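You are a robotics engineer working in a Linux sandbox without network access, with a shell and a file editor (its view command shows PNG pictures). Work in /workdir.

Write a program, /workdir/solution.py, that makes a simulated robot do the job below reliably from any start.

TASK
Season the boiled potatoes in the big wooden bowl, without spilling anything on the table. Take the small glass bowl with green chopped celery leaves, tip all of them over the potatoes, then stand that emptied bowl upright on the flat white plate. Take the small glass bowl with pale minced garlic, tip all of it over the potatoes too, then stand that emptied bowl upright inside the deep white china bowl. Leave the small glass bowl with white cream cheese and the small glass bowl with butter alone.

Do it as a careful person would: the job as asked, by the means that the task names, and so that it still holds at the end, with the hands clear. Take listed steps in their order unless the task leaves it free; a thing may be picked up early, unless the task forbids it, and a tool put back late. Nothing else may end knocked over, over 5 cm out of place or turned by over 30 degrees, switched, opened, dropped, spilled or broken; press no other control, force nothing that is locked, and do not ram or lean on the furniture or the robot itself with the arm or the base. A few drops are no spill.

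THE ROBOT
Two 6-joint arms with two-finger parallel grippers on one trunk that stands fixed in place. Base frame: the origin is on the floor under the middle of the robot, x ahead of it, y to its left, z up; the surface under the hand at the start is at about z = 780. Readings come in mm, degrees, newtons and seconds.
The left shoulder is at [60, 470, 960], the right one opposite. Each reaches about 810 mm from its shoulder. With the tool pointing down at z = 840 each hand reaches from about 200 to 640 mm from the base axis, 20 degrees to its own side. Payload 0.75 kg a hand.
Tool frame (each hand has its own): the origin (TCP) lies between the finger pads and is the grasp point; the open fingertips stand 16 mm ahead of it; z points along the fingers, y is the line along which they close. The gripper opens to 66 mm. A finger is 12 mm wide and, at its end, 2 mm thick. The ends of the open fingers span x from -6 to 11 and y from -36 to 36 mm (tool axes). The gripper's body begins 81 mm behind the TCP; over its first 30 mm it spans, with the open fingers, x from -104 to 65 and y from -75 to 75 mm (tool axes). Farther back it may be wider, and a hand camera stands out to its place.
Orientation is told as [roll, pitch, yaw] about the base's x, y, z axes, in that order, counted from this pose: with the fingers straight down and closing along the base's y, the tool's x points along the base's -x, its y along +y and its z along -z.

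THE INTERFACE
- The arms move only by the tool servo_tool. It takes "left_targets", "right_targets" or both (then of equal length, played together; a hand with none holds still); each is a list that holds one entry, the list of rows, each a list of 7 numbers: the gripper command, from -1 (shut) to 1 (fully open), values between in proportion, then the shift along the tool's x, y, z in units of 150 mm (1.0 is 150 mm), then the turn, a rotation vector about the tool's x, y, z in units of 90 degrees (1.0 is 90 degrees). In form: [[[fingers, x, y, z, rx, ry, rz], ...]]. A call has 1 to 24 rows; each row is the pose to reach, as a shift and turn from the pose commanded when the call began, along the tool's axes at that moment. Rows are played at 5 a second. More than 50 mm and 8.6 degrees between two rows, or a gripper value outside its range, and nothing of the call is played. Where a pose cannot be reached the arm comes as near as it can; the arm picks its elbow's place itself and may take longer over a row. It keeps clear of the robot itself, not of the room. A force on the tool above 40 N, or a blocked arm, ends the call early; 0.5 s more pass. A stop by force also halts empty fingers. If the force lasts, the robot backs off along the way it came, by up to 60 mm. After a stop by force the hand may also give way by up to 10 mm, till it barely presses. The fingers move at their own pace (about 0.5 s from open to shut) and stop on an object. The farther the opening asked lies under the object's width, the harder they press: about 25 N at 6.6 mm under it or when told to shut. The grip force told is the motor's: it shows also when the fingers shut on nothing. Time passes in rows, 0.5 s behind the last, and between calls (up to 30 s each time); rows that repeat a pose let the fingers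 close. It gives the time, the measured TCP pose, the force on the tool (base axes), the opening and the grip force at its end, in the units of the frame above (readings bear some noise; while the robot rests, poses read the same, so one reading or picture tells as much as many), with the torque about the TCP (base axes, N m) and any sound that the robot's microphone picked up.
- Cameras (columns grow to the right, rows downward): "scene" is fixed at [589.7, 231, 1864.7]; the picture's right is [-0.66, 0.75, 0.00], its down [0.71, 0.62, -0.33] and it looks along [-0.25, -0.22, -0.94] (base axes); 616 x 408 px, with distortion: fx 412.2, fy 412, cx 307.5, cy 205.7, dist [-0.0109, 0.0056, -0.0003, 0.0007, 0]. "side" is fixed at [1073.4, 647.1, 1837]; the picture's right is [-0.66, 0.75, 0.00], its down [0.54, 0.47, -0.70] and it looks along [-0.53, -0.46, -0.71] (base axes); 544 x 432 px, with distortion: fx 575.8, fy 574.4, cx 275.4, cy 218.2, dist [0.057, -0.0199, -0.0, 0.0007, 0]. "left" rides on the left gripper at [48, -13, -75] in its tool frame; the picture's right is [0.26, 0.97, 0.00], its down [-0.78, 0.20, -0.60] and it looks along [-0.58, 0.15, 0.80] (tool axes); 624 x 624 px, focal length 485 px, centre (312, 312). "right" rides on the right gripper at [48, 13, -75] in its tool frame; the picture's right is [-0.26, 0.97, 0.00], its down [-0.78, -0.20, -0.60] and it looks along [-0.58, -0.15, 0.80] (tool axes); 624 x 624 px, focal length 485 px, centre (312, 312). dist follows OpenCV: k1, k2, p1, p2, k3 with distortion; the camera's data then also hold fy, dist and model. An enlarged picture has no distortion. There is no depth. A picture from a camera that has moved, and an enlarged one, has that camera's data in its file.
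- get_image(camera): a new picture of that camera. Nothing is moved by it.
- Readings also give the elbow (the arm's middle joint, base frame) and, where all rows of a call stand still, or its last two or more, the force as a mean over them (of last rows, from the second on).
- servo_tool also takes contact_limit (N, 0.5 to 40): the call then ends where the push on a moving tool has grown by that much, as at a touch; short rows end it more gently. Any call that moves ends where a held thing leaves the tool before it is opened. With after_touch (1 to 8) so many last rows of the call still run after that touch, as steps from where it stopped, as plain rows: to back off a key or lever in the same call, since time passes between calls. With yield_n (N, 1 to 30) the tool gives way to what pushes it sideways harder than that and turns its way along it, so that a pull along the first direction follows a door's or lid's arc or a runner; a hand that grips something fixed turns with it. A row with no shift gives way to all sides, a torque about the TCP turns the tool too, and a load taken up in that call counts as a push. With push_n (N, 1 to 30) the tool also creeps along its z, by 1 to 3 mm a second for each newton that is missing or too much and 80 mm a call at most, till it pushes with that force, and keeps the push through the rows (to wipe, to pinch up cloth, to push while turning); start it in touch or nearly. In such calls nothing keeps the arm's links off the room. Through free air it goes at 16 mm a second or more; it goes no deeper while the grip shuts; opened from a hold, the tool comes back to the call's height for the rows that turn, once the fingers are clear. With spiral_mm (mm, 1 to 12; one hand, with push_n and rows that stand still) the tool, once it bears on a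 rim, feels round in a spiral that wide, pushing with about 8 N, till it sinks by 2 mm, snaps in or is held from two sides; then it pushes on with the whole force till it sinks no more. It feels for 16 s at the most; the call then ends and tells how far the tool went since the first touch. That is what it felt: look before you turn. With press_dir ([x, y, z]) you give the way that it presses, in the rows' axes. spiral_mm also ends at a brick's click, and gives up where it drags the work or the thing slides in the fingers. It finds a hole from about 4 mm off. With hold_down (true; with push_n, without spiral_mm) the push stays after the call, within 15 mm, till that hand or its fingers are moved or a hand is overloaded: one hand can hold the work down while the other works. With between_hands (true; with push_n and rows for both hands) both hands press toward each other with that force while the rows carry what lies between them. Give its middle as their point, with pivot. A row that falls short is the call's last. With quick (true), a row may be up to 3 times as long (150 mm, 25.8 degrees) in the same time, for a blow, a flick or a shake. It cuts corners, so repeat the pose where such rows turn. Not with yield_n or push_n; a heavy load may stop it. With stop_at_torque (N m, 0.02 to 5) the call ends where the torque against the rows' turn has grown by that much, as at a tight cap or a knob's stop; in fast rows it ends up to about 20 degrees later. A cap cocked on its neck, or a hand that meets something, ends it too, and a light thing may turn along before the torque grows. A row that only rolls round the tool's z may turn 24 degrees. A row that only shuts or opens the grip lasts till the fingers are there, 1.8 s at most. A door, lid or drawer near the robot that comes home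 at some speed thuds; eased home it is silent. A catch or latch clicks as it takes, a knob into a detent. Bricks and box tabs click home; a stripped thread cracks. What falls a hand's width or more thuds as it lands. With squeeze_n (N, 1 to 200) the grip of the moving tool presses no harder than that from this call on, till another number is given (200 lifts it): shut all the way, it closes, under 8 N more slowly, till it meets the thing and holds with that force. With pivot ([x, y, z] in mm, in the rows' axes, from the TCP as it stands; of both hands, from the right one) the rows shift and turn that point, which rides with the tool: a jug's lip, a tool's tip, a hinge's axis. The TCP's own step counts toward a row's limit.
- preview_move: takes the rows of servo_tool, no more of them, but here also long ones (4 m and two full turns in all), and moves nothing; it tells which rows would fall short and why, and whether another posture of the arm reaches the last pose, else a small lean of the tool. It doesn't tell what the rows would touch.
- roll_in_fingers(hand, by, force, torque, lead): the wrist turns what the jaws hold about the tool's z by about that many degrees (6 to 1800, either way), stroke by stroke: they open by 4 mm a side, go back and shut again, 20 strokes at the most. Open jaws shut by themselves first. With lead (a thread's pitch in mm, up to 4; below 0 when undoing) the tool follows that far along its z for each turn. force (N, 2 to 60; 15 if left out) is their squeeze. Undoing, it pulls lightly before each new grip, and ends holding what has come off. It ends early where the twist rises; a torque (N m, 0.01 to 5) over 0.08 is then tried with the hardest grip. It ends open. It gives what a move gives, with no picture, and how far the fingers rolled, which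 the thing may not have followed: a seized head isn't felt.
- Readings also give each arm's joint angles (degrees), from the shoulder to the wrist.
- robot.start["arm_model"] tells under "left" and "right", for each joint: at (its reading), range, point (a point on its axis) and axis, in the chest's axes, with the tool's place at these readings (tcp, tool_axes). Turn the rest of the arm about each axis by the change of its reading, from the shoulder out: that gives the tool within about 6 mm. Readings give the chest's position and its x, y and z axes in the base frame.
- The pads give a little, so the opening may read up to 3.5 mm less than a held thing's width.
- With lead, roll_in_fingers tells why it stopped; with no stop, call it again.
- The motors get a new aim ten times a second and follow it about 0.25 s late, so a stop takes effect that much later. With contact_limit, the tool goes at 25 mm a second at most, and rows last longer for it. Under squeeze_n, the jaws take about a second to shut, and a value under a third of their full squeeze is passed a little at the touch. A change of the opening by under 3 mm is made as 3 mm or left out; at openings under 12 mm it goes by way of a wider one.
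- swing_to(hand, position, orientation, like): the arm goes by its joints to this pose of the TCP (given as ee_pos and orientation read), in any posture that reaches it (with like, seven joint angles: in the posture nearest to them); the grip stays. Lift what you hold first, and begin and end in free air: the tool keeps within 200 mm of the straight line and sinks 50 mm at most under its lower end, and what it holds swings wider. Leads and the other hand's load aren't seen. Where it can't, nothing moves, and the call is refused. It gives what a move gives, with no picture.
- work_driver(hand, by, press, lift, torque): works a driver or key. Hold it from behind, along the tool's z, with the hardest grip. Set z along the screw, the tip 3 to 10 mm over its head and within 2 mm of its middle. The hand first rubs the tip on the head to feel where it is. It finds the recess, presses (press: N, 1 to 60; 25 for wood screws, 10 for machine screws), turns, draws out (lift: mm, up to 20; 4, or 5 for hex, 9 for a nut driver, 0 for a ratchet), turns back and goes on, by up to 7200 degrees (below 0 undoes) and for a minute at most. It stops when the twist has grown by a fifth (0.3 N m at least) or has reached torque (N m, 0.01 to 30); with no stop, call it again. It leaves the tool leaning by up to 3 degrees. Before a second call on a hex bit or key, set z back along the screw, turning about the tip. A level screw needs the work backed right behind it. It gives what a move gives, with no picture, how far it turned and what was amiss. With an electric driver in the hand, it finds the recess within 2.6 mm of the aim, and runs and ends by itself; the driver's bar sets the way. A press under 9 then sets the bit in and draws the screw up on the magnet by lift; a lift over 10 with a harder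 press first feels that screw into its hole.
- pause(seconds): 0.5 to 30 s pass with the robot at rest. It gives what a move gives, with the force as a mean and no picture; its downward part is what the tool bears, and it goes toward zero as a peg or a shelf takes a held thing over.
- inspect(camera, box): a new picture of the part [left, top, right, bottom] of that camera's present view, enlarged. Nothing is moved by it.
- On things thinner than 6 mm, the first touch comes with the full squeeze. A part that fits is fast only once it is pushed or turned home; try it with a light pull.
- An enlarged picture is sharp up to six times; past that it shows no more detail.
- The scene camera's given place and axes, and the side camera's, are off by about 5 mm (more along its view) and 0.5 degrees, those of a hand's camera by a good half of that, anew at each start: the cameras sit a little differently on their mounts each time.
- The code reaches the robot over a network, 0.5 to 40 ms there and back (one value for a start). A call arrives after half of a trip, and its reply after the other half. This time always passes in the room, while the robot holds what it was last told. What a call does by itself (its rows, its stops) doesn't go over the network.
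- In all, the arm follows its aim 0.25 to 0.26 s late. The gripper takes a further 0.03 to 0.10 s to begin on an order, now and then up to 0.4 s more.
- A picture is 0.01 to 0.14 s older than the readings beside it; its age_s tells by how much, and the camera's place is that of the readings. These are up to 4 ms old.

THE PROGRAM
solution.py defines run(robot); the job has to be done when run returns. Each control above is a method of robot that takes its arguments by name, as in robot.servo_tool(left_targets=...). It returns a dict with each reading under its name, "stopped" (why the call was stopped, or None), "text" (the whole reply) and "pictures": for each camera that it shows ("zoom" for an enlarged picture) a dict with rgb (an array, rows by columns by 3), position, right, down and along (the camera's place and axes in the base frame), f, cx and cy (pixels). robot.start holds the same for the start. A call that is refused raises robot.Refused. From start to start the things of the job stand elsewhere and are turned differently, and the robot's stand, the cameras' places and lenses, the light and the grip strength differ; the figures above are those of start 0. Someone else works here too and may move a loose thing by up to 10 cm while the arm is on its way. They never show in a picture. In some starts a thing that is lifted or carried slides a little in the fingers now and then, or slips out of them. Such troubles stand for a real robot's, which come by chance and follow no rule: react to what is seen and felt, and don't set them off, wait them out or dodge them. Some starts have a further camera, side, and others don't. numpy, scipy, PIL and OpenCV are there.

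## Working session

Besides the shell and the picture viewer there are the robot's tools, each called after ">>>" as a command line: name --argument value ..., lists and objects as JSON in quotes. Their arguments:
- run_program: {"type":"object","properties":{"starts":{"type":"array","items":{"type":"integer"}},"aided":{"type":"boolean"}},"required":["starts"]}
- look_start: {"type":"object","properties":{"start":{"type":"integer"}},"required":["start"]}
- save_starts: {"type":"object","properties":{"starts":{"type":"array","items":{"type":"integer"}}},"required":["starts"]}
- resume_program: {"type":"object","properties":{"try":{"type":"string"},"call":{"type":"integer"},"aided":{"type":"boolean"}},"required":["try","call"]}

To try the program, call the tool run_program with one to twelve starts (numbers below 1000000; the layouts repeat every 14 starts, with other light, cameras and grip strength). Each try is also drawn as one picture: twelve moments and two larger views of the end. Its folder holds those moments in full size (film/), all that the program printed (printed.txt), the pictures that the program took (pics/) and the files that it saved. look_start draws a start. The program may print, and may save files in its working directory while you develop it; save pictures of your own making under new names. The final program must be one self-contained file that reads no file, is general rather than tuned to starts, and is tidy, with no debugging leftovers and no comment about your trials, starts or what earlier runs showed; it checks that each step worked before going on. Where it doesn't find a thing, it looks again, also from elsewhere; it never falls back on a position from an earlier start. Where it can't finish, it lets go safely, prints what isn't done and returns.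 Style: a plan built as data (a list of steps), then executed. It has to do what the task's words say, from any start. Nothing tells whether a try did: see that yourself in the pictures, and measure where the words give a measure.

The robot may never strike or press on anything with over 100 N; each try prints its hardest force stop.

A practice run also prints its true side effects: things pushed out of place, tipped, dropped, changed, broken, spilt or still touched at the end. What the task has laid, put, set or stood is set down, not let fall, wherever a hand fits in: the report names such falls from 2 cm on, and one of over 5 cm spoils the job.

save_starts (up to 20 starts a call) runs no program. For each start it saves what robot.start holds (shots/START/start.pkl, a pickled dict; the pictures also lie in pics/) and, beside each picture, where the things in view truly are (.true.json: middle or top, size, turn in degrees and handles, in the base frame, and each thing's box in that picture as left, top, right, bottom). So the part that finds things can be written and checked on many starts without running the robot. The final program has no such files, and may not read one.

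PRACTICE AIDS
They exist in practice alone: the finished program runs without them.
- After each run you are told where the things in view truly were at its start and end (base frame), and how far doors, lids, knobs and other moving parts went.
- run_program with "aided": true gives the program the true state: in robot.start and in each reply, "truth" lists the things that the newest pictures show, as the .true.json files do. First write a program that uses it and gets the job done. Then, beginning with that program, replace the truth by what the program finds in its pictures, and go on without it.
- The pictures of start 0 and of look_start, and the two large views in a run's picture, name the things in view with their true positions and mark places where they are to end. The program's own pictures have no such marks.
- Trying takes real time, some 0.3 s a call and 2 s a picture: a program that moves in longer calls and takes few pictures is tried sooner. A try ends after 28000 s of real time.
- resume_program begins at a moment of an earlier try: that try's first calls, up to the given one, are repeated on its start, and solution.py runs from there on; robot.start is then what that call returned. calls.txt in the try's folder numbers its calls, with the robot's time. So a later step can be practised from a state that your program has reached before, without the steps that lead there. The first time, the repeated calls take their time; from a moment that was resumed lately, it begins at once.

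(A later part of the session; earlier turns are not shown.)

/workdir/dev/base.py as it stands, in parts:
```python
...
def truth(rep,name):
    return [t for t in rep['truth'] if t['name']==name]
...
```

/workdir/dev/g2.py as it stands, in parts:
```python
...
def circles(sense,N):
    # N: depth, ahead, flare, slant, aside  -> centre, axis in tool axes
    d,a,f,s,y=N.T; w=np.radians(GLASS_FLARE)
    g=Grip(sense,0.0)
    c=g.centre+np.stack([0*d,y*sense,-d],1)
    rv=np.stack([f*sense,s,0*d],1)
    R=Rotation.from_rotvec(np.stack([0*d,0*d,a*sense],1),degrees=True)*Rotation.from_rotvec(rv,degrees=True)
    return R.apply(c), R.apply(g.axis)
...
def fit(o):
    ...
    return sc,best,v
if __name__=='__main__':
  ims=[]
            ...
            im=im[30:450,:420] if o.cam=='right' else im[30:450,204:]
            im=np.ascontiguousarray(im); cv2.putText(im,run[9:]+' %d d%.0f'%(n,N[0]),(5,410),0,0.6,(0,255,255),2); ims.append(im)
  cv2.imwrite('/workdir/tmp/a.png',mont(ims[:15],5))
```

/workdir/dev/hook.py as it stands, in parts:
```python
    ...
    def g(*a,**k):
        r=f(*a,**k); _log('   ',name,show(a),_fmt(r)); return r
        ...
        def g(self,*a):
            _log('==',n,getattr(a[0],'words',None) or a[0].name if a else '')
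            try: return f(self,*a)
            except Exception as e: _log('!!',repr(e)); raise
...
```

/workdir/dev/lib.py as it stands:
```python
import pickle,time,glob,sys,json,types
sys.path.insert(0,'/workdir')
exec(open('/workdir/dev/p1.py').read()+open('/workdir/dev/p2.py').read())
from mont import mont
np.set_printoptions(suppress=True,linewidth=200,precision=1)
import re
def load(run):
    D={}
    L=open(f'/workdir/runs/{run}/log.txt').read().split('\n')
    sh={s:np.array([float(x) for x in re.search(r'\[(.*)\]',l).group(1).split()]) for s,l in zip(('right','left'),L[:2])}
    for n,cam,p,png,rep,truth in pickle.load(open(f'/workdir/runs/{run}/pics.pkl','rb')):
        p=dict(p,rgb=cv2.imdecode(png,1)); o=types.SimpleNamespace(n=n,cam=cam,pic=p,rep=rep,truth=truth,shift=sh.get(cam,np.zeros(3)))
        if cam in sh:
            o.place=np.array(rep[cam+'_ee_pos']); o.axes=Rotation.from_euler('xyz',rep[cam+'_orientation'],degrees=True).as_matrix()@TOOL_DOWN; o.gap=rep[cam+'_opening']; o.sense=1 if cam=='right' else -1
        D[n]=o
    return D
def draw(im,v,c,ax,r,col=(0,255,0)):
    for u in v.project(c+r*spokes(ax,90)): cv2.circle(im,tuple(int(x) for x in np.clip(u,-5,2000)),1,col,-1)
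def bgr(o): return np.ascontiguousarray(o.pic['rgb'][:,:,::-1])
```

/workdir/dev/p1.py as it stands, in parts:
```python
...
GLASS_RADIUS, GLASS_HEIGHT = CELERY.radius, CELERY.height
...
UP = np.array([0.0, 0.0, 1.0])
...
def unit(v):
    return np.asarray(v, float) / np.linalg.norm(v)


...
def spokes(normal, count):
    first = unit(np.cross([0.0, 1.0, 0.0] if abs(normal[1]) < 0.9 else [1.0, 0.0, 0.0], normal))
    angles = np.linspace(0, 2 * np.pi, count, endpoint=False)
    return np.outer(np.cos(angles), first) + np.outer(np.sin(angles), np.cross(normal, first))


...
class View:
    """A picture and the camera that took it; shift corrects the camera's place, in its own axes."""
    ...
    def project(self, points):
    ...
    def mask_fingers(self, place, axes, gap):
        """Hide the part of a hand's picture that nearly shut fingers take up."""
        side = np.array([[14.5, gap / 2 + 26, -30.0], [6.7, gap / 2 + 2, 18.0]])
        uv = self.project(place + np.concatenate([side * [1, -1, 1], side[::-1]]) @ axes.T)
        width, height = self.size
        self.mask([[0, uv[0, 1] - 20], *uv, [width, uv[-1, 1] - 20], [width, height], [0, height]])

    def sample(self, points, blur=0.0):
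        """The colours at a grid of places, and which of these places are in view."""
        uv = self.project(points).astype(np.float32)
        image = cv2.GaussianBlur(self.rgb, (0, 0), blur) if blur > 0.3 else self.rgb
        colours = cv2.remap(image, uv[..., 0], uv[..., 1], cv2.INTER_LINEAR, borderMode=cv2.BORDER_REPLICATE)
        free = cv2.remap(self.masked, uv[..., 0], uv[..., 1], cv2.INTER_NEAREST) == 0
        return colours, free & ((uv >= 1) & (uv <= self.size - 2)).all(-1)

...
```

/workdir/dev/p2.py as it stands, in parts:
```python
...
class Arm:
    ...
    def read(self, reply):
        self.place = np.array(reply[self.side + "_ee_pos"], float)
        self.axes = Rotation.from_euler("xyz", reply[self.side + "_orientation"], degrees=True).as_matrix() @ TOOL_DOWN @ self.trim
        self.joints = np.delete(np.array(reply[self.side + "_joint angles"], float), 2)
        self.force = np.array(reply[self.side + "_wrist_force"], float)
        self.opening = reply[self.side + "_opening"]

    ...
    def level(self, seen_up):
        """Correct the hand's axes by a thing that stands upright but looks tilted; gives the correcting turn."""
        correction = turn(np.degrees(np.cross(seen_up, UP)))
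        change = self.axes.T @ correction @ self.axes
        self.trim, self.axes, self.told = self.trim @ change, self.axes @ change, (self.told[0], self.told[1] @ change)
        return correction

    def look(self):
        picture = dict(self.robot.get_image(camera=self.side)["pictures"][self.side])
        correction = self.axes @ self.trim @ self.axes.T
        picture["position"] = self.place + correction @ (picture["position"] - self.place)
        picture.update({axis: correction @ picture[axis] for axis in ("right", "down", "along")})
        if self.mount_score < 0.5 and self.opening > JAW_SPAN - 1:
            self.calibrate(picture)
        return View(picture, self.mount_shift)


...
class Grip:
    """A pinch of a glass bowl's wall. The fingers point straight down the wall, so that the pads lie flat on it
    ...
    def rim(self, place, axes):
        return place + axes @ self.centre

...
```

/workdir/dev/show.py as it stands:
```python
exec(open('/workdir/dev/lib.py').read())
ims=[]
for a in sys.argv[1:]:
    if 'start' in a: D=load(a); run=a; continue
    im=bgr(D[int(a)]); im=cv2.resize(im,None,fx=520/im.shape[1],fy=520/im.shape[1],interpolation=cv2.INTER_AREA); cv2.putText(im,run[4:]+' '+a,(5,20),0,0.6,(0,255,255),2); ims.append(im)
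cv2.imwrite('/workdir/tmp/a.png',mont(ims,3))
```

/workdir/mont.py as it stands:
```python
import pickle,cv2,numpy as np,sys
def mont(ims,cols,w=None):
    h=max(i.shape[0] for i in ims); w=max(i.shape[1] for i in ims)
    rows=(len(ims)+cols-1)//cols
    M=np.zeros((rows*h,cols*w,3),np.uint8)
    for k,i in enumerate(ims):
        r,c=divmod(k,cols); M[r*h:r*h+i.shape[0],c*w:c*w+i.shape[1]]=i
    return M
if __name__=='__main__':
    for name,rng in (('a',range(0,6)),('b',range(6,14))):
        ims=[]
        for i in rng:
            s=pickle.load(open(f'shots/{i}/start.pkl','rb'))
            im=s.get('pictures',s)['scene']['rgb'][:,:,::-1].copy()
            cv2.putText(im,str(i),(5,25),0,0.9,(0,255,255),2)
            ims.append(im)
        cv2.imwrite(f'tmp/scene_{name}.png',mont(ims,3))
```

View /workdir/tmp/a.png

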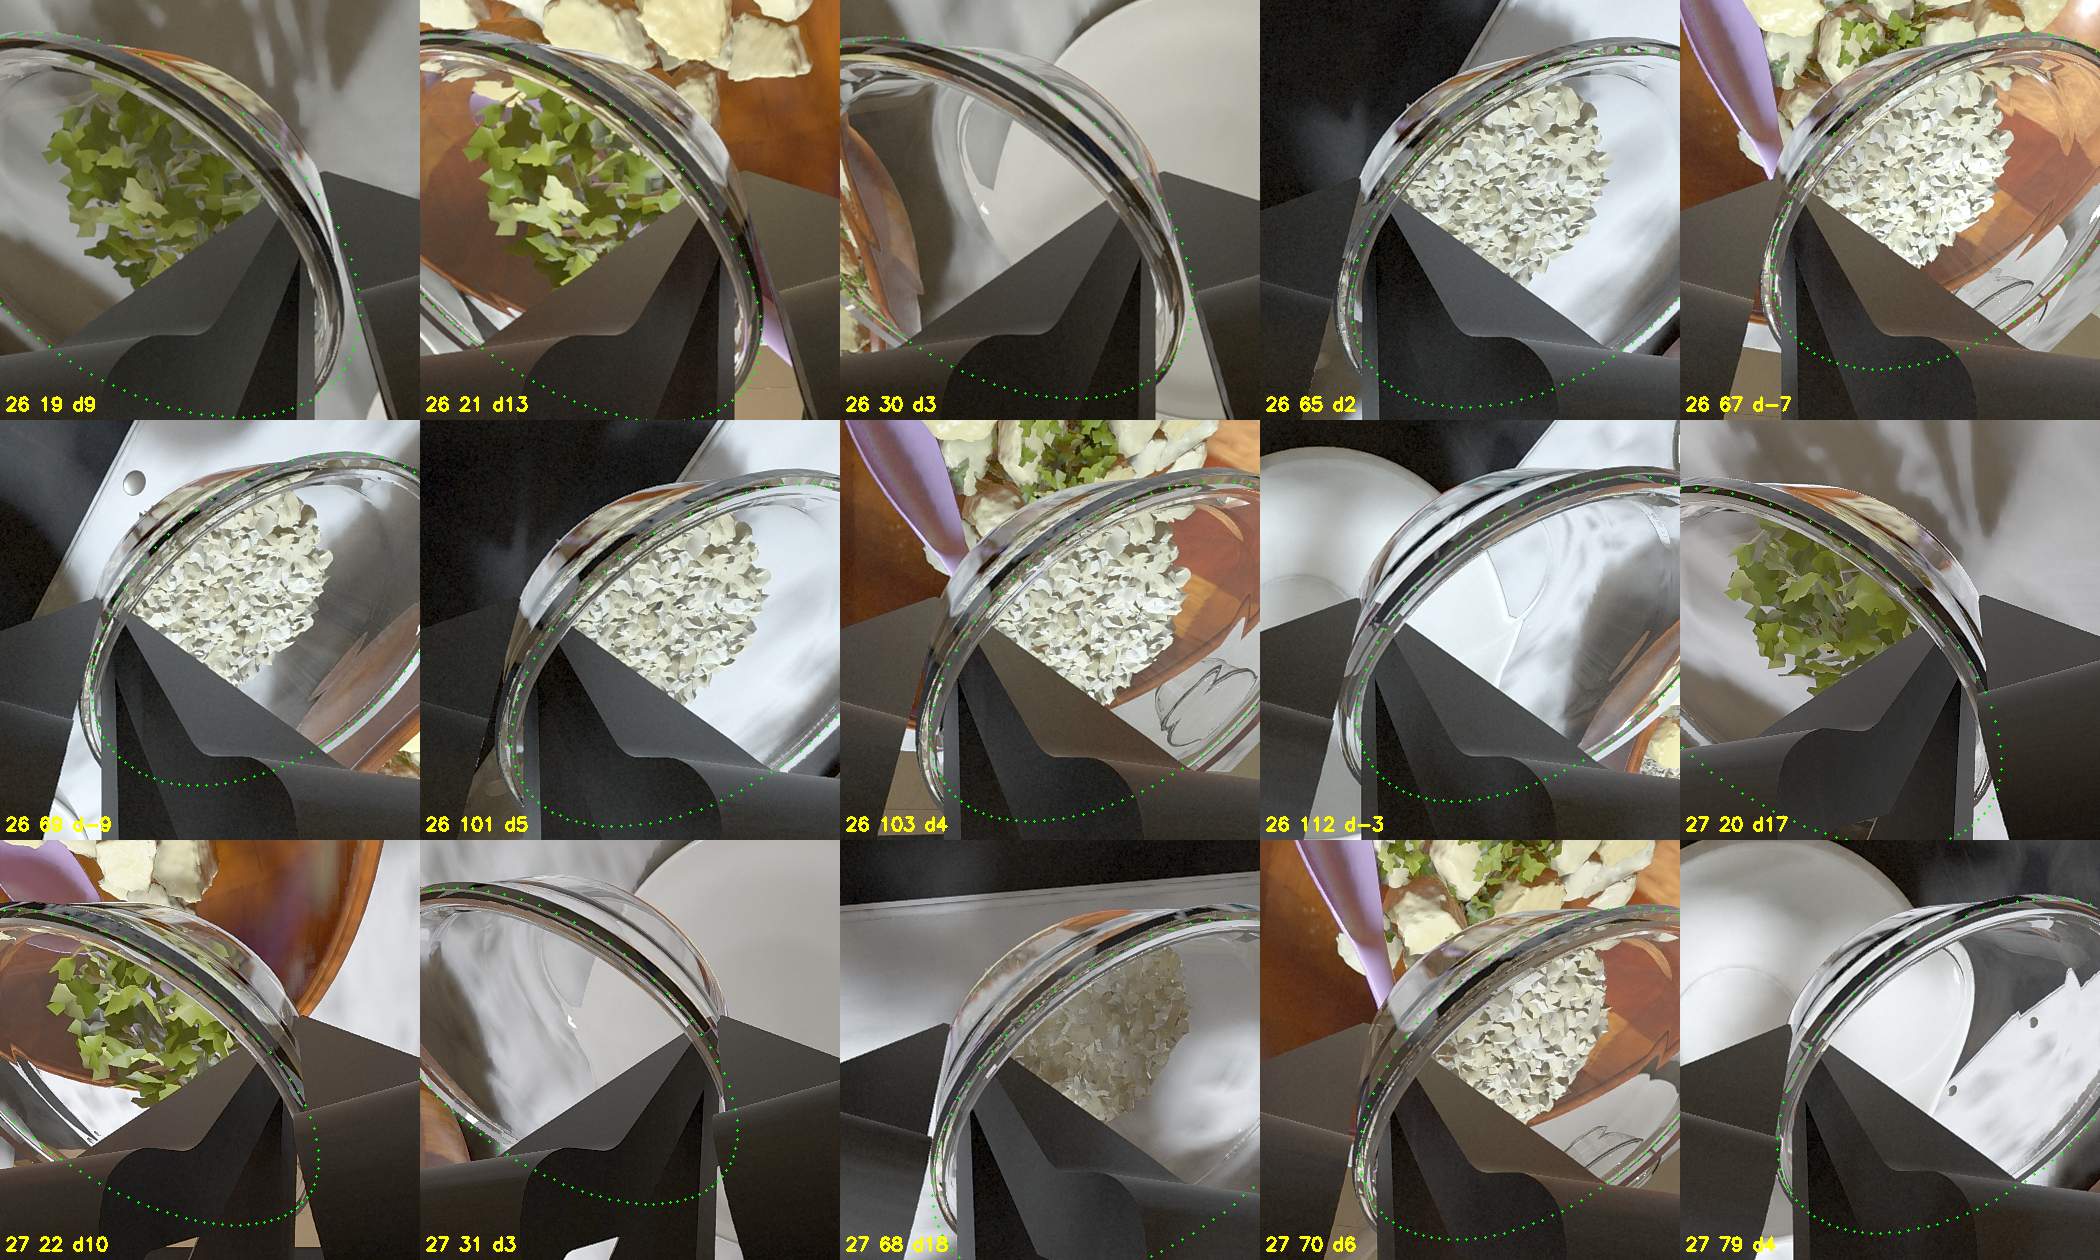

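```bash
cd /workdir; cat > dev/g3.py <<'EOF'
exec(open('/workdir/dev/g2.py').read().split("if __name__")[0])
data=[]
for run in sys.argv[1:]:
    D=load(run)
    for n,o in D.items():
        if o.cam in('left','right') and o.gap<5: o.run=run; data.append(o)
def strip(o,N):
    v=View(o.pic,o.shift); v.mask_fingers(o.place,o.axes,o.gap)
    C,A=circles(o.sense,np.array([N],float)); C,A=C[0],A[0]
    e1=unit(np.array([1.,0,0])-A*A[0]); e2=np.cross(A,e1)*o.sense
    t=np.radians(np.arange(-60,260,1.0)); S=np.cos(t)[:,None]*e1+np.sin(t)[:,None]*e2
    r=GLASS_RADIUS+np.arange(-10,8,0.2)
    P=C+r[:,None,None]*S
    col,val=v.sample(o.place+P@o.axes.T)
    uv=v.project(o.place+P@o.axes.T); ins=((uv>0)&(uv<623)).all(-1)
    ok=ins&(val|(P[...,0]>10))
    im=(255*(col/255.)**0.6); im[~ok]=(0,0,90)
    return im[:,:,::-1].astype(np.uint8)
ims=[]
for o in data[:24]:
    sc,N,v=fit(o); im=np.ascontiguousarray(cv2.resize(strip(o,N),None,fx=2,fy=1.5)); im[75,::6]=(0,255,0)
    cv2.putText(im,o.run[9:]+' %d d%.0f'%(o.n,N[0]),(330,20),0,0.5,(0,255,255),1); ims.append(im)
cv2.imwrite('/workdir/tmp/a.png',mont(ims,3))
EOF
python3 dev/g3.py 016_start26 016_start27 016_start25
```

```text
(no output)
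```

View /workdir/tmp/a.png

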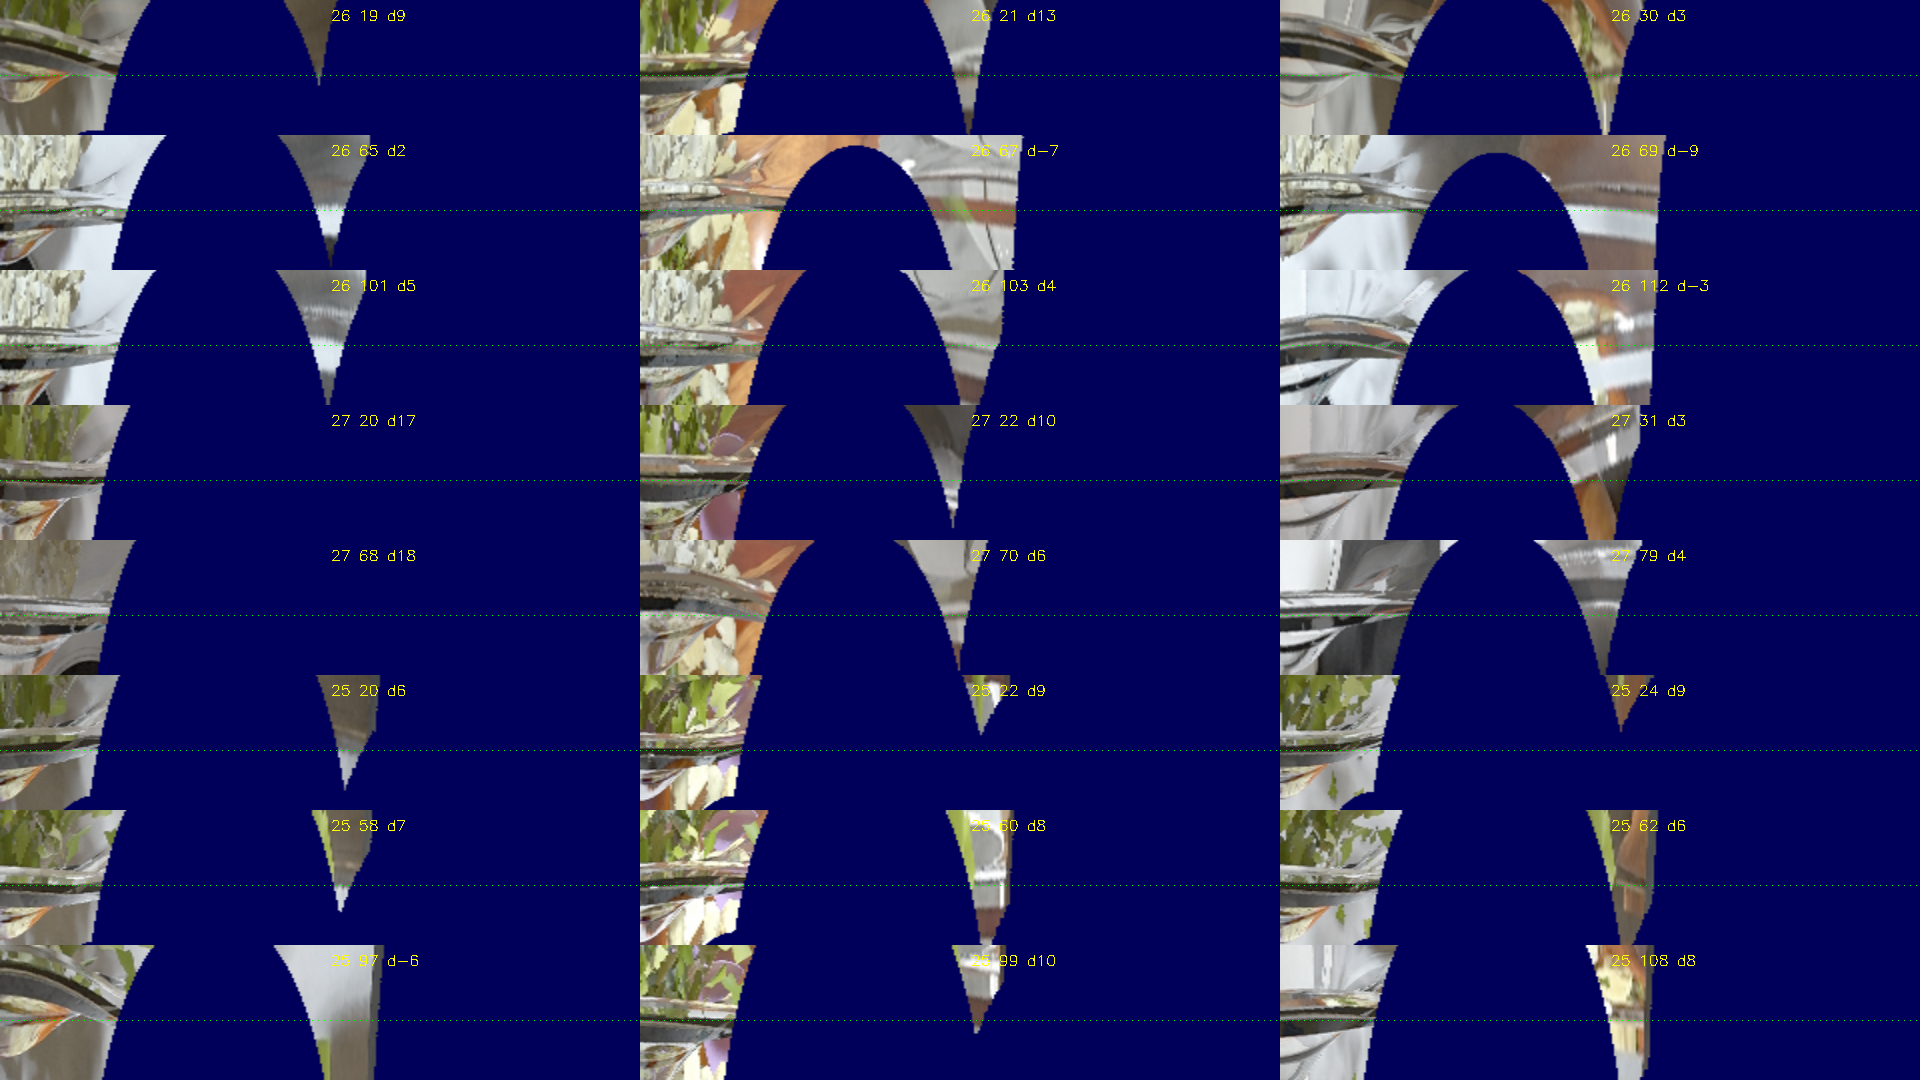

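```bash
cd /workdir; for r in 016_start25 016_start26 016_start27; do echo $r; awk '/== stand/{f=1} /== take|== check/{f=0} f' runs/$r/log.txt | grep -E "PIC|grip|match_vessel|leftovers|fit_glass|n4 .*gap 1[56]|azimuth" | sed -E 's/woode\[[^ ]* //; s/get_image //; s/\[ +/[/g; s/ +/ /g' | cut -c1-190; done; python3 - <<'EOF'
exec(open('/workdir/dev/lib.py').read())
D=load('016_start25'); o=D[max(D)]; print(o.truth[0])
EOF
```

```text
016_start25
 choose_azimuth -43.97
 #108 PIC right glass[444,-198,918]/28 plate[445,-190,790]/0 glass[590,359,801]/0 servi[428,317,814]/0
 grip 0.6 seen [0.6 18.3 2.7 -2.5] share 0.28 middle [451.6 -199.4 907.7]
 match_vessel white plate guess [442.7 -191.5 795.6] 0.80 [450.7 -201.5 795.6]
 #122 r n4 [428.4 -230.2 811.7] lag [2.5 -1.8 0. ] [-0.6 -0.6 0.1] F [-1.2 -0.1 1.8] gap 15.8 q [30. 22. 113. 13. 28. -116.] res 0.8 t 170
 #125 PIC right glass[457,-206,807]/0 plate[445,-190,790]/0 glass[590,359,801]/0 servi[428,317,814]/0
 fit_glass 0.90 [456.9 -210.9 823. ] ax[-0.5 -0.2]
 match_vessel white plate guess [450.7 -201.5 795. ] 0.64 [445.7 -196.5 795. ]
 leftovers 0.00
 choose_azimuth 51.84
 #232 PIC left glass[457,-206,807]/0 plate[445,-190,790]/0 glass[421,328,929]/33 servi[428,317,814]/0
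 grip 1.3 seen [1.3 19.7 0.3 -1.4] share 0.35 middle [423.3 319.4 923.2]
 match_vessel china bowl guess [424.3 314.2 846.4] 0.89 [428.3 310.2 846.4]
 #245 l n4 [404.5 329.5 823.7] lag [0.8 -2.7 3. ] [-0.4 -0.1 0.2] F [2.8 -0.7 2. ] gap 16.3 q [22. 13. 124. 2. 30. -109.] res 2.3 t 344
 #248 PIC left glass[457,-206,807]/0 plate[445,-190,790]/0 glass[437,314,809]/0 servi[429,317,814]/0
 fit_glass 0.79 [436.9 313.1 831. ] ax[0.3 -0.3]
 match_vessel china bowl guess [428.3 310.2 849. ] 0.68 [429.3 316.2 849. ]
 leftovers 0.00
016_start26
 choose_azimuth -36.54
 #30 PIC right glass[405,-246,925]/31 plate[395,-240,790]/0 glass[540,230,801]/0 servi[402,280,814]/0
 grip 3.5 seen [3.5 16.4 2.2 1.9] share 0.28 middle [407.9 -253.7 917.2]
 match_vessel white plate guess [399.7 -245.5 798.5] 0.96 [401.7 -245.5 798.5]
 #43 r n4 [383.9 -275.9 817.9] lag [2.8 -2.1 -0.3] [-0.7 -0.7 -0.2] F [-0.7 -0.8 3.3] gap 15.8 q [24. 14. 126. 29. 28. -143.] res 1.2 t 70
 #46 PIC right glass[403,-242,807]/0 plate[395,-240,790]/0 glass[540,230,801]/0 servi[402,280,814]/0
 fit_glass 0.91 [411. -239.8 827.7] ax[-1. -1.7]
 match_vessel white plate guess [401.7 -245.5 799.7] 0.56 [405.7 -237.5 799.7]
 leftovers 0.00
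 choose_azimuth 42.49
 #112 PIC left glass[403,-242,807]/0 plate[395,-240,790]/0 glass[419,286,926]/33 servi[402,280,814]/0
 grip -6.0 seen [-6. 14.7 0.9 -3.8] share 0.28 middle [422.8 292.7 911.1]
 match_vessel china bowl guess [412.2 286.5 848.1] 0.88 [396.2 290.5 848.1]
 #126 l n4 [376.5 315.7 829.2] lag [1.8 -2.1 3.1] [-0.7 -0.3 -0.1] F [-2.2 0.4 1.8] gap 16.1 q [21. 9. 129. 19. 30. -132.] res 2.3 t 196
 #129 PIC left glass[403,-242,807]/0 plate[395,-240,790]/0 glass[400,291,809]/0 servi[397,286,814]/0
 fit_glass 0.78 [399. 297. 830.8] ax[2.2 -1.6]
 match_vessel china bowl guess [396.2 290.5 848.8] 0.73 [395.2 291.5 848.8]
 leftovers 13.25
016_start27
 choose_azimuth -36.95
 #31 PIC right glass[441,-249,908]/36 plate[425,-238,790]/0 glass[590,264,801]/0 servi[426,400,814]/0
 grip -13.0 seen [-13. 13.2 0.7 2.5] share 0.16 middle [440.9 -240. 896.1]
 match_vessel white plate guess [420.5 -235.5 796.8] 0.79 [420.5 -235.5 796.8]
 #45 r n4 [399.6 -269.2 828.1] lag [2.8 5. 5.7] [1.6 -0.6 -0.2] F [0.9 1.5 -0.3] gap 16.2 q [26. 14. 124. 21. 26. -134.] res 2.7 t 73
 #48 PIC right glass[430,-246,807]/0 plate[425,-238,790]/0 glass[590,264,801]/0 servi[426,400,814]/0
 fit_glass 0.92 [427.9 -245.4 824.3] ax[-0.7 -0. ]
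 match_vessel white plate guess [420.5 -235.5 796.3] 0.56 [424.5 -239.5 796.3]
 leftovers 0.00
 choose_azimuth 48.43
 #79 PIC left glass[430,-246,807]/0 plate[425,-238,790]/0 glass[436,404,912]/26 servi[426,400,814]/0
 grip -3.5 seen [-3.5 15.8 2.3 -1.2] share 0.28 middle [437.5 401.3 905.2]
 match_vessel china bowl guess [424.9 395.2 845.2] 0.93 [423.9 403.2 845.2]
 #93 l n4 [402.4 425.7 825. ] lag [1.4 -4.5 1.2] [-1.1 -0.4 -0.2] F [2.5 -2.8 3. ] gap 15.4 q [1. 10. 129. 22. 32. -149.] res 1.8 t 147
 #96 PIC left glass[430,-246,807]/0 plate[425,-238,790]/0 glass[432,405,809]/0 servi[423,405,814]/0
 fit_glass 0.77 [432. 413.7 830.6] ax[-0.8 -3.6]
 match_vessel china bowl guess [423.9 403.2 848.6] 0.63 [424.9 415.2 848.6]
 leftovers 7.50
{'name': 'small glass bowl', 'centre': [457.0, -206.0, 807.0], 'size': [87.0, 87.0, 42.0], 'yaw': -102.0, 'tilt': 0, 'foot_top_z': [786.0, 828.0]}
```

```bash
cd /workdir; cat > dev/g4.py <<'EOF'
exec(open('/workdir/dev/lib.py').read())
print(cv2.__version__)
def feats(o):
    v=View(o.pic,o.shift); g=Grip(o.sense)
    c=g.rim(o.place,o.axes)-21*o.axes@g.axis
    m=np.zeros(v.rgb.shape[:2],np.uint8); cv2.fillPoly(m,[np.rint(v.project(c+32*spokes(o.axes@g.axis,30))).astype(np.int32)],1)
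    v.mask_fingers(o.place,o.axes,o.gap); m[v.masked>0]=0
    grey=cv2.cvtColor(v.rgb,cv2.COLOR_RGB2GRAY); lv=np.log(grey+10); lv=lv-cv2.GaussianBlur(lv,(0,0),12)
    im=np.clip(128+lv*160,0,255).astype(np.uint8)
    k,d=cv2.SIFT_create(contrastThreshold=0.015).detectAndCompute(im,m)
    return np.array([p.pt for p in k]),d,(c-v.place)@v.axes[2],v.axes[2]@o.axes[:,2]
for run in sys.argv[1:]:
    D=load(run); print(run); ref=None
    for n,o in D.items():
        if o.cam in('left','right'):
            if o.gap>5: ref=None; continue
            t0=time.time(); f=feats(o)
            G=[t for t in o.truth or [] if t['name']=='small glass bowl']
            tr=min(G,key=lambda t:np.linalg.norm(t['centre']-o.place)); c=(np.array(tr['centre'])-o.place)@o.axes
            if ref is None: ref=f; c0=c; continue
            M=cv2.BFMatcher(crossCheck=True).match(ref[1],f[1])
            a=ref[0][[m.queryIdx for m in M]]; b=f[0][[m.trainIdx for m in M]]
            T,inl=cv2.estimateAffinePartial2D(a,b,ransacReprojThreshold=2.5)
            s=np.hypot(*T[0,:2]); mid=a.mean(0)
            print(n,o.cam[0],'gap %.1f'%o.gap,len(ref[0]),len(f[0]),len(M),inl.sum(),'scale %.3f'%s,'slide %.1f'%(ref[2]*(1/s-1)/ref[3]),'shift',T@[*mid,1]-mid,'rot %.1f'%np.degrees(np.arctan2(T[1,0],T[0,0])),'true',c-c0,'%.2fs'%(time.time()-t0))
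EOF
python3 dev/g4.py 016_start26 016_start27 016_start25
```

```text
4.12.0
016_start26
21 r gap 3.6 610 615 206 59 scale 0.997 slide 0.4 shift [ 0.7 -1.6] rot 0.6 true [6.  0.  2.9] 0.21s
30 r gap 3.1 610 213 53 4 scale 0.316 slide 293.2 shift [-26.5 -60.3] rot -5.7 true [ 2.8 -7.  -1.9] 0.20s
67 l gap 2.3 466 514 200 92 scale 0.935 slide 9.8 shift [-13.4 -20.8] rot -1.7 true [ 3.8 -0.1 10.9] 0.20s
69 l gap 2.3 466 497 222 153 scale 0.932 slide 10.3 shift [-13.9 -21.5] rot -1.8 true [ 1.1 -1.3 11.1] 0.19s
103 l gap 3.2 488 559 256 177 scale 0.999 slide 0.1 shift [-0.2 -0.8] rot -0.2 true [3.7 0.1 1. ] 0.20s
112 l gap 2.3 488 129 55 3 scale 0.055 slide 2405.5 shift [29.8 60.3] rot -152.1 true [ 4.2  7.6 -0.8] 0.18s
016_start27
22 r gap 2.2 245 347 100 5 scale 0.921 slide 12.5 shift [ 2.4 -6.9] rot 0.2 true [-0.5  0.8  0.7] 0.17s
31 r gap 2.1 245 97 27 3 scale 1.571 slide -53.0 shift [ 46.4 -37.9] rot 177.0 true [ 4.   3.9 16.6] 0.16s
70 l gap 3.8 370 422 127 4 scale 1.106 slide -14.2 shift [98.1 -1.8] rot -173.8 true [-0.3 -2.4  0.5] 0.18s
79 l gap 2.1 370 106 44 3 scale 1.142 slide -18.3 shift [31.4  2.8] rot 8.1 true [-1.3 -0.7  9.1] 0.16s
016_start25
22 r gap 3.4 329 421 136 5 scale 0.504 slide 132.9 shift [48.6 12.1] rot 143.4 true [-1.4 -1.9  3.8] 0.17s
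24 r gap 3.4 329 356 139 5 scale 0.437 slide 174.3 shift [-45.6  43.9] rot -19.6 true [-0.2 -0.1  5.5] 0.17s
60 r gap 3.1 352 414 136 18 scale 0.985 slide 2.1 shift [ 5.2 -4.1] rot 0.7 true [ 0.4 -1.1  1. ] 0.17s
62 r gap 3.1 352 373 162 81 scale 0.988 slide 1.6 shift [ 5.4 -4.4] rot 0.7 true [ 0.4 -0.2  1.2] 0.17s
99 r gap 2.9 360 379 123 7 scale 0.997 slide 0.4 shift [ 5.2 -4. ] rot 0.9 true [-0.9 -1.2  0.8] 0.17s
108 r gap 2.9 360 141 59 4 scale 1.396 slide -38.5 shift [25.2 71.1] rot -112.1 true [-3.3  0.5  0.9] 0.16s
147 l gap 2.6 467 588 172 10 scale 1.016 slide -2.2 shift [ 0.1 -1. ] rot -0.3 true [-1.9 -0.2 -2.7] 0.18s
149 l gap 2.4 467 498 159 14 scale 0.991 slide 1.2 shift [-4.  -3.8] rot -1.0 true [-0.5  0.2  0.7] 0.18s
185 l gap 3.4 493 615 187 13 scale 1.027 slide -3.7 shift [-0.6 -2.6] rot 0.4 true [-2.  -1.3 -1.8] 0.18s
187 l gap 3.1 493 458 165 8 scale 0.996 slide 0.6 shift [-3.  -4.4] rot 3.0 true [-0.6 -0.4  3. ] 0.17s
223 l gap 2.9 482 613 175 7 scale 0.976 slide 3.5 shift [-1.   0.6] rot 0.4 true [-2.3 -0.9 -1.6] 0.19s
232 l gap 2.2 482 173 53 3 scale 2.040 slide -71.4 shift [91.8 22.9] rot 10.6 true [ 0.5 -5.1  5. ] 0.17s
```

```bash
cd /workdir; cat > dev/g5.py <<'EOF'
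exec(open('/workdir/dev/lib.py').read())
def pattern(v,o,depth,half,step=0.3):
    g=Grip(o.sense,depth); flat=o.axes@g.level.T
    c=g.rim(o.place,o.axes)+flat@[OFF[0],OFF[1]*o.sense,-25]
    t=np.arange(-half,half+step/2,step)
    col,_=v.sample(c+np.stack(np.meshgrid(t,t,0.0),-1)[:,:,0]@flat.T)
    lv=np.log(cv2.GaussianBlur(col.mean(-1),(0,0),1.0)+10)
    mag=np.hypot(cv2.Sobel(lv,cv2.CV_32F,1,0),cv2.Sobel(lv,cv2.CV_32F,0,1))
    return mag/(cv2.GaussianBlur(mag,(0,0),6)+0.02),col
OFF=(2,0)
ims=[]
for run in sys.argv[1:]:
    D=load(run); print(run); ref=None
    for n,o in D.items():
        if o.cam in('left','right'):
            if o.gap>5: ref=None; continue
            t0=time.time(); v=View(o.pic,o.shift)
            G=[t for t in o.truth or [] if t['name']=='small glass bowl']
            tr=min(G,key=lambda t:np.linalg.norm(t['centre']-o.place)); c=(np.array(tr['centre'])-o.place)@o.axes
            if ref is None: ref,col=pattern(v,o,10,17); c0=c; ims.append(cv2.resize(col[:,:,::-1].astype(np.uint8),(230,230))); continue
            S=[cv2.matchTemplate(pattern(v,o,10-s,24)[0],ref,cv2.TM_CCOEFF_NORMED) for s in range(-4,24,2)]
            m=np.array([s.max() for s in S]); k=m.argmax(); at=np.unravel_index(S[k].argmax(),S[k].shape)
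            print(n,o.cam[0],'gap %.1f'%o.gap,'slide',-4+2*k,'ncc %.2f'%m[k],(m*100).astype(int),np.array(at)*0.3-7,'true',c-c0,'%.2fs'%(time.time()-t0))
cv2.imwrite('/workdir/tmp/a.png',mont(ims,6))
EOF
python3 dev/g5.py 016_start26 016_start27 016_start25
```

```text
016_start26
21 r gap 3.6 slide 0 ncc 0.66 [40 56 66 55 37 29 26 24 22 24 23 23 23 15] [-0.4  1.4] true [6.  0.  2.9] 0.12s
30 r gap 3.1 slide 14 ncc 0.33 [31 30 30 30 31 31 31 32 32 33 31 24 14 14] [ 2.3 -6.4] true [ 2.8 -7.  -1.9] 0.12s
67 l gap 2.3 slide 10 ncc 0.37 [30 30 31 31 31 33 36 36 35 33 32 28 27 26] [-1.3 -5.2] true [ 3.8 -0.1 10.9] 0.12s
69 l gap 2.3 slide 10 ncc 0.36 [33 33 34 34 31 32 35 35 34 34 34 28 26 26] [-1.3 -4.9] true [ 1.1 -1.3 11.1] 0.10s
103 l gap 3.2 slide 0 ncc 0.90 [47 70 90 68 46 36 32 31 29 27 28 27 26 23] [ 0.5 -0.1] true [3.7 0.1 1. ] 0.11s
112 l gap 2.3 slide 8 ncc 0.41 [38 38 37 38 38 39 40 40 39 39 39 33 32 32] [-0.1 -3.4] true [ 4.2  7.6 -0.8] 0.12s
016_start27
22 r gap 2.2 slide -2 ncc 0.29 [26 29 24 23 25 24 27 29 26 25 17 15 14  8] [-2.2  2.9] true [-0.5  0.8  0.7] 0.11s
31 r gap 2.1 slide 0 ncc 0.26 [25 25 26 26 25 22 23 22 22 23 18 14 13 12] [ 1.1 -1.3] true [ 4.   3.9 16.6] 0.12s
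70 l gap 3.8 slide -2 ncc 0.48 [39 47 45 38 33 29 27 26 25 26 19 16 13 12] [0.8 0.2] true [-0.3 -2.4  0.5] 0.10s
79 l gap 2.1 slide 10 ncc 0.49 [41 42 41 41 42 42 45 48 48 46 48 44 40 36] [ 0.5 -4.6] true [-1.3 -0.7  9.1] 0.09s
016_start25
22 r gap 3.4 slide -4 ncc 0.24 [24 19 18 20 21 22 23 22 20 20 21 12 12 13] [-1.9  2. ] true [-1.4 -1.9  3.8] 0.09s
24 r gap 3.4 slide -4 ncc 0.24 [24 23 22 22 23 23 23 21 17 17 20 19 12 12] [-1.   1.7] true [-0.2 -0.1  5.5] 0.09s
60 r gap 3.1 slide 2 ncc 0.52 [28 37 46 52 44 36 33 31 30 28 28 17 12 10] [-1.9 -0.1] true [ 0.4 -1.1  1. ] 0.09s
62 r gap 3.1 slide 2 ncc 0.71 [26 39 57 70 63 39 27 24 23 23 23 19 13 11] [-0.7 -0.1] true [ 0.4 -0.2  1.2] 0.09s
99 r gap 2.9 slide 2 ncc 0.47 [29 28 36 46 39 30 27 22 22 24 19 13 14 12] [-1.3 -0.7] true [-0.9 -1.2  0.8] 0.08s
108 r gap 2.9 slide 2 ncc 0.32 [28 30 31 31 29 31 30 26 24 25 24 15 12 13] [ 0.2 -1.3] true [-3.3  0.5  0.9] 0.09s
147 l gap 2.6 slide 0 ncc 0.60 [50 54 60 57 48 42 43 42 42 43 42 42 31 28] [-0.1  0.8] true [-1.9 -0.2 -2.7] 0.09s
149 l gap 2.4 slide 0 ncc 0.59 [51 56 58 55 53 51 49 45 44 43 41 35 31 30] [0.8 0.5] true [-0.5  0.2  0.7] 0.09s
185 l gap 3.4 slide 0 ncc 0.55 [46 50 55 53 47 43 43 42 42 42 44 44 32 25] [1.1 1.1] true [-2.  -1.3 -1.8] 0.09s
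187 l gap 3.1 slide 8 ncc 0.50 [48 47 48 49 49 49 49 48 46 45 44 37 29 29] [-1.3 -3.7] true [-0.6 -0.4  3. ] 0.09s
223 l gap 2.9 slide 0 ncc 0.55 [43 48 54 53 48 39 38 39 38 39 40 41 32 27] [0.2 1.1] true [-2.3 -0.9 -1.6] 0.09s
232 l gap 2.2 slide 0 ncc 0.53 [51 53 53 52 52 51 50 49 48 47 47 43 32 28] [0.5 0.2] true [ 0.5 -5.1  5. ] 0.09s
```

View /workdir/tmp/a.png

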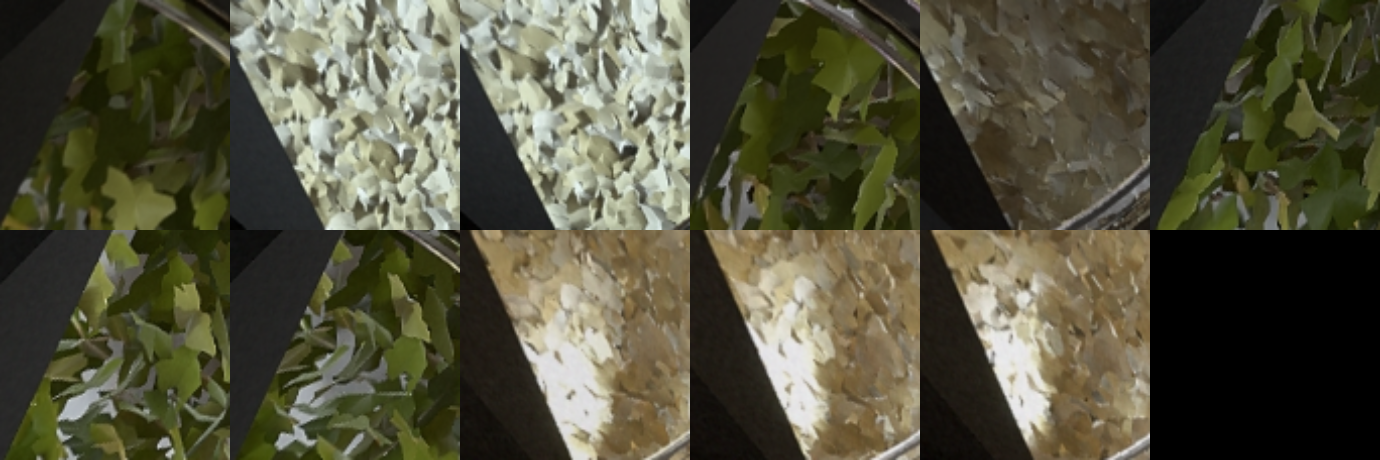

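```bash
cd /workdir; python3 - <<'EOF'
s=open('dev/g5.py').read()
s=s.replace("col,_=v.sample","col,ok=v.sample").replace("return mag/(cv2.GaussianBlur(mag,(0,0),6)+0.02),col","ok=cv2.erode(ok.astype(np.uint8),np.ones((9,9),np.uint8)); mag=np.log(mag+0.05); return (mag-cv2.GaussianBlur(mag,(0,0),5))*ok,col*ok[...,None]")
s=s.replace("v=View(o.pic,o.shift)","v=View(o.pic,o.shift); v.mask_fingers(o.place,o.axes,o.gap)").replace("OFF=(2,0)","OFF=(2,1)").replace("pattern(v,o,10,17)","pattern(v,o,10,14)").replace("10-s,24","10-s,21")
open('dev/g5.py','w').write(s)
EOF
python3 dev/g5.py 016_start26 016_start27 016_start25
```

```text
016_start26
21 r gap 3.6 slide 0 ncc 0.54 [35 48 54 53 43 33 25 20 18 14 13 13 11  9] [-0.4  1.4] true [6.  0.  2.9] 0.12s
30 r gap 3.1 slide -4 ncc 0.13 [12 11 11 11 10 10 11 12 11  8  6  6  6  7] [-6.7 -1. ] true [ 2.8 -7.  -1.9] 0.12s
67 l gap 2.3 slide 14 ncc 0.46 [ 7  7 10 10 15 22 29 35 42 45 44 37 25 17] [-1.  -1.3] true [ 3.8 -0.1 10.9] 0.10s
69 l gap 2.3 slide 16 ncc 0.48 [ 7  8  9 10 15 21 28 36 41 45 47 39 29 19] [-1.6 -1.6] true [ 1.1 -1.3 11.1] 0.11s
103 l gap 3.2 slide 0 ncc 0.86 [42 63 85 75 52 34 22 16 11  7  6  8  8  8] [ 0.5 -0.1] true [3.7 0.1 1. ] 0.12s
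112 l gap 2.3 slide 16 ncc 0.10 [ 7  7  7  7  7  7  7  6  6  9 10  9  8  8] [6.5 2.6] true [ 4.2  7.6 -0.8] 0.12s
016_start27
22 r gap 2.2 slide 4 ncc 0.42 [22 26 32 38 42 40 33 27 21 16  9 10  7  7] [1.4 0.8] true [-0.5  0.8  0.7] 0.12s
31 r gap 2.1 slide 22 ncc 0.12 [10  7  7  7  8  9  8  9  8 11 11 11 11 11] [ 1.4 -4.9] true [ 4.   3.9 16.6] 0.12s
70 l gap 3.8 slide 0 ncc 0.31 [19 27 30 30 24 17 11 11 10 10  8  8  8  8] [-0.4 -0.7] true [-0.3 -2.4  0.5] 0.12s
79 l gap 2.1 slide 20 ncc 0.14 [ 6  7  8  8  9  9 11 12 11 12 12 12 13 13] [-1.  -2.8] true [-1.3 -0.7  9.1] 0.12s
016_start25
22 r gap 3.4 slide 8 ncc 0.10 [ 7  7  8  9  8  9 10  9  9  9  9  9  9  8] [ 3.2 -0.7] true [-1.4 -1.9  3.8] 0.12s
24 r gap 3.4 slide 14 ncc 0.17 [ 8  9  9 10 12 12 13 16 16 16 16 13 11 10] [-4.6 -3.1] true [-0.2 -0.1  5.5] 0.11s
60 r gap 3.1 slide 4 ncc 0.41 [16 22 32 38 40 33 22 18 12  9 10  8  8  7] [-0.7 -1. ] true [ 0.4 -1.1  1. ] 0.07s
62 r gap 3.1 slide 2 ncc 0.68 [26 40 57 68 66 56 40 27 19 13 10  7  7  7] [-0.7  0.2] true [ 0.4 -0.2  1.2] 0.08s
99 r gap 2.9 slide 4 ncc 0.41 [15 21 30 39 41 32 21 15 13 12 10  8  8  8] [-0.1 -1.6] true [-0.9 -1.2  0.8] 0.07s
108 r gap 2.9 slide 18 ncc 0.13 [10  9  9  9  8  8  9  9 10 10 11 12  7  8] [7.1 4.7] true [-3.3  0.5  0.9] 0.08s
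147 l gap 2.6 slide 0 ncc 0.39 [27 32 38 36 30 22 19 15 13  8  9  8  8  8] [-0.1  0.8] true [-1.9 -0.2 -2.7] 0.07s
149 l gap 2.4 slide 2 ncc 0.54 [33 39 47 53 49 42 33 28 24 21 12 11  7  8] [-0.4 -0.1] true [-0.5  0.2  0.7] 0.07s
185 l gap 3.4 slide 0 ncc 0.30 [23 26 30 27 24 18 15 14 13 12 11 11  9  8] [1.4 1.1] true [-2.  -1.3 -1.8] 0.07s
187 l gap 3.1 slide 6 ncc 0.32 [25 28 30 31 31 31 30 25 20 15 13 12  9 10] [-0.7 -1.6] true [-0.6 -0.4  3. ] 0.07s
223 l gap 2.9 slide 0 ncc 0.30 [20 24 30 29 24 20 15 14 12 12 12 11 10 10] [0.5 1.1] true [-2.3 -0.9 -1.6] 0.07s
232 l gap 2.2 slide 6 ncc 0.15 [13 14 14 12 14 15 14 14 13 11 12  8  8  8] [-1.6 -2.5] true [ 0.5 -5.1  5. ] 0.08s
```

```bash
cd /workdir; cat > dev/ends.py <<'EOF'
exec(open('/workdir/dev/lib.py').read())
ims=[]
for run in sys.argv[1:]:
    D=load(run); last={}
    for n,o in D.items():
        if o.cam in('left','right'):
            if o.gap>60 and last.get(o.cam,99)<15:
                v=View(o.pic,o.shift)
                c=o.place+o.axes@[-27,-6*o.sense,110]-12*UP
                u=v.project(c); u=np.clip(u,170,454).astype(int)
                im=bgr(o)[u[1]-170:u[1]+170,u[0]-170:u[0]+170].copy(); cv2.putText(im,run[9:]+' %d'%n,(5,18),0,0.55,(0,0,255),2); ims.append(im)
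            last[o.cam]=o.gap
cv2.imwrite('/workdir/tmp/a.png',mont(ims,6))
EOF
python3 dev/show.py 016_start25 125 248 016_start26 46 129 016_start27 48 96
```

```text
(no output)
```

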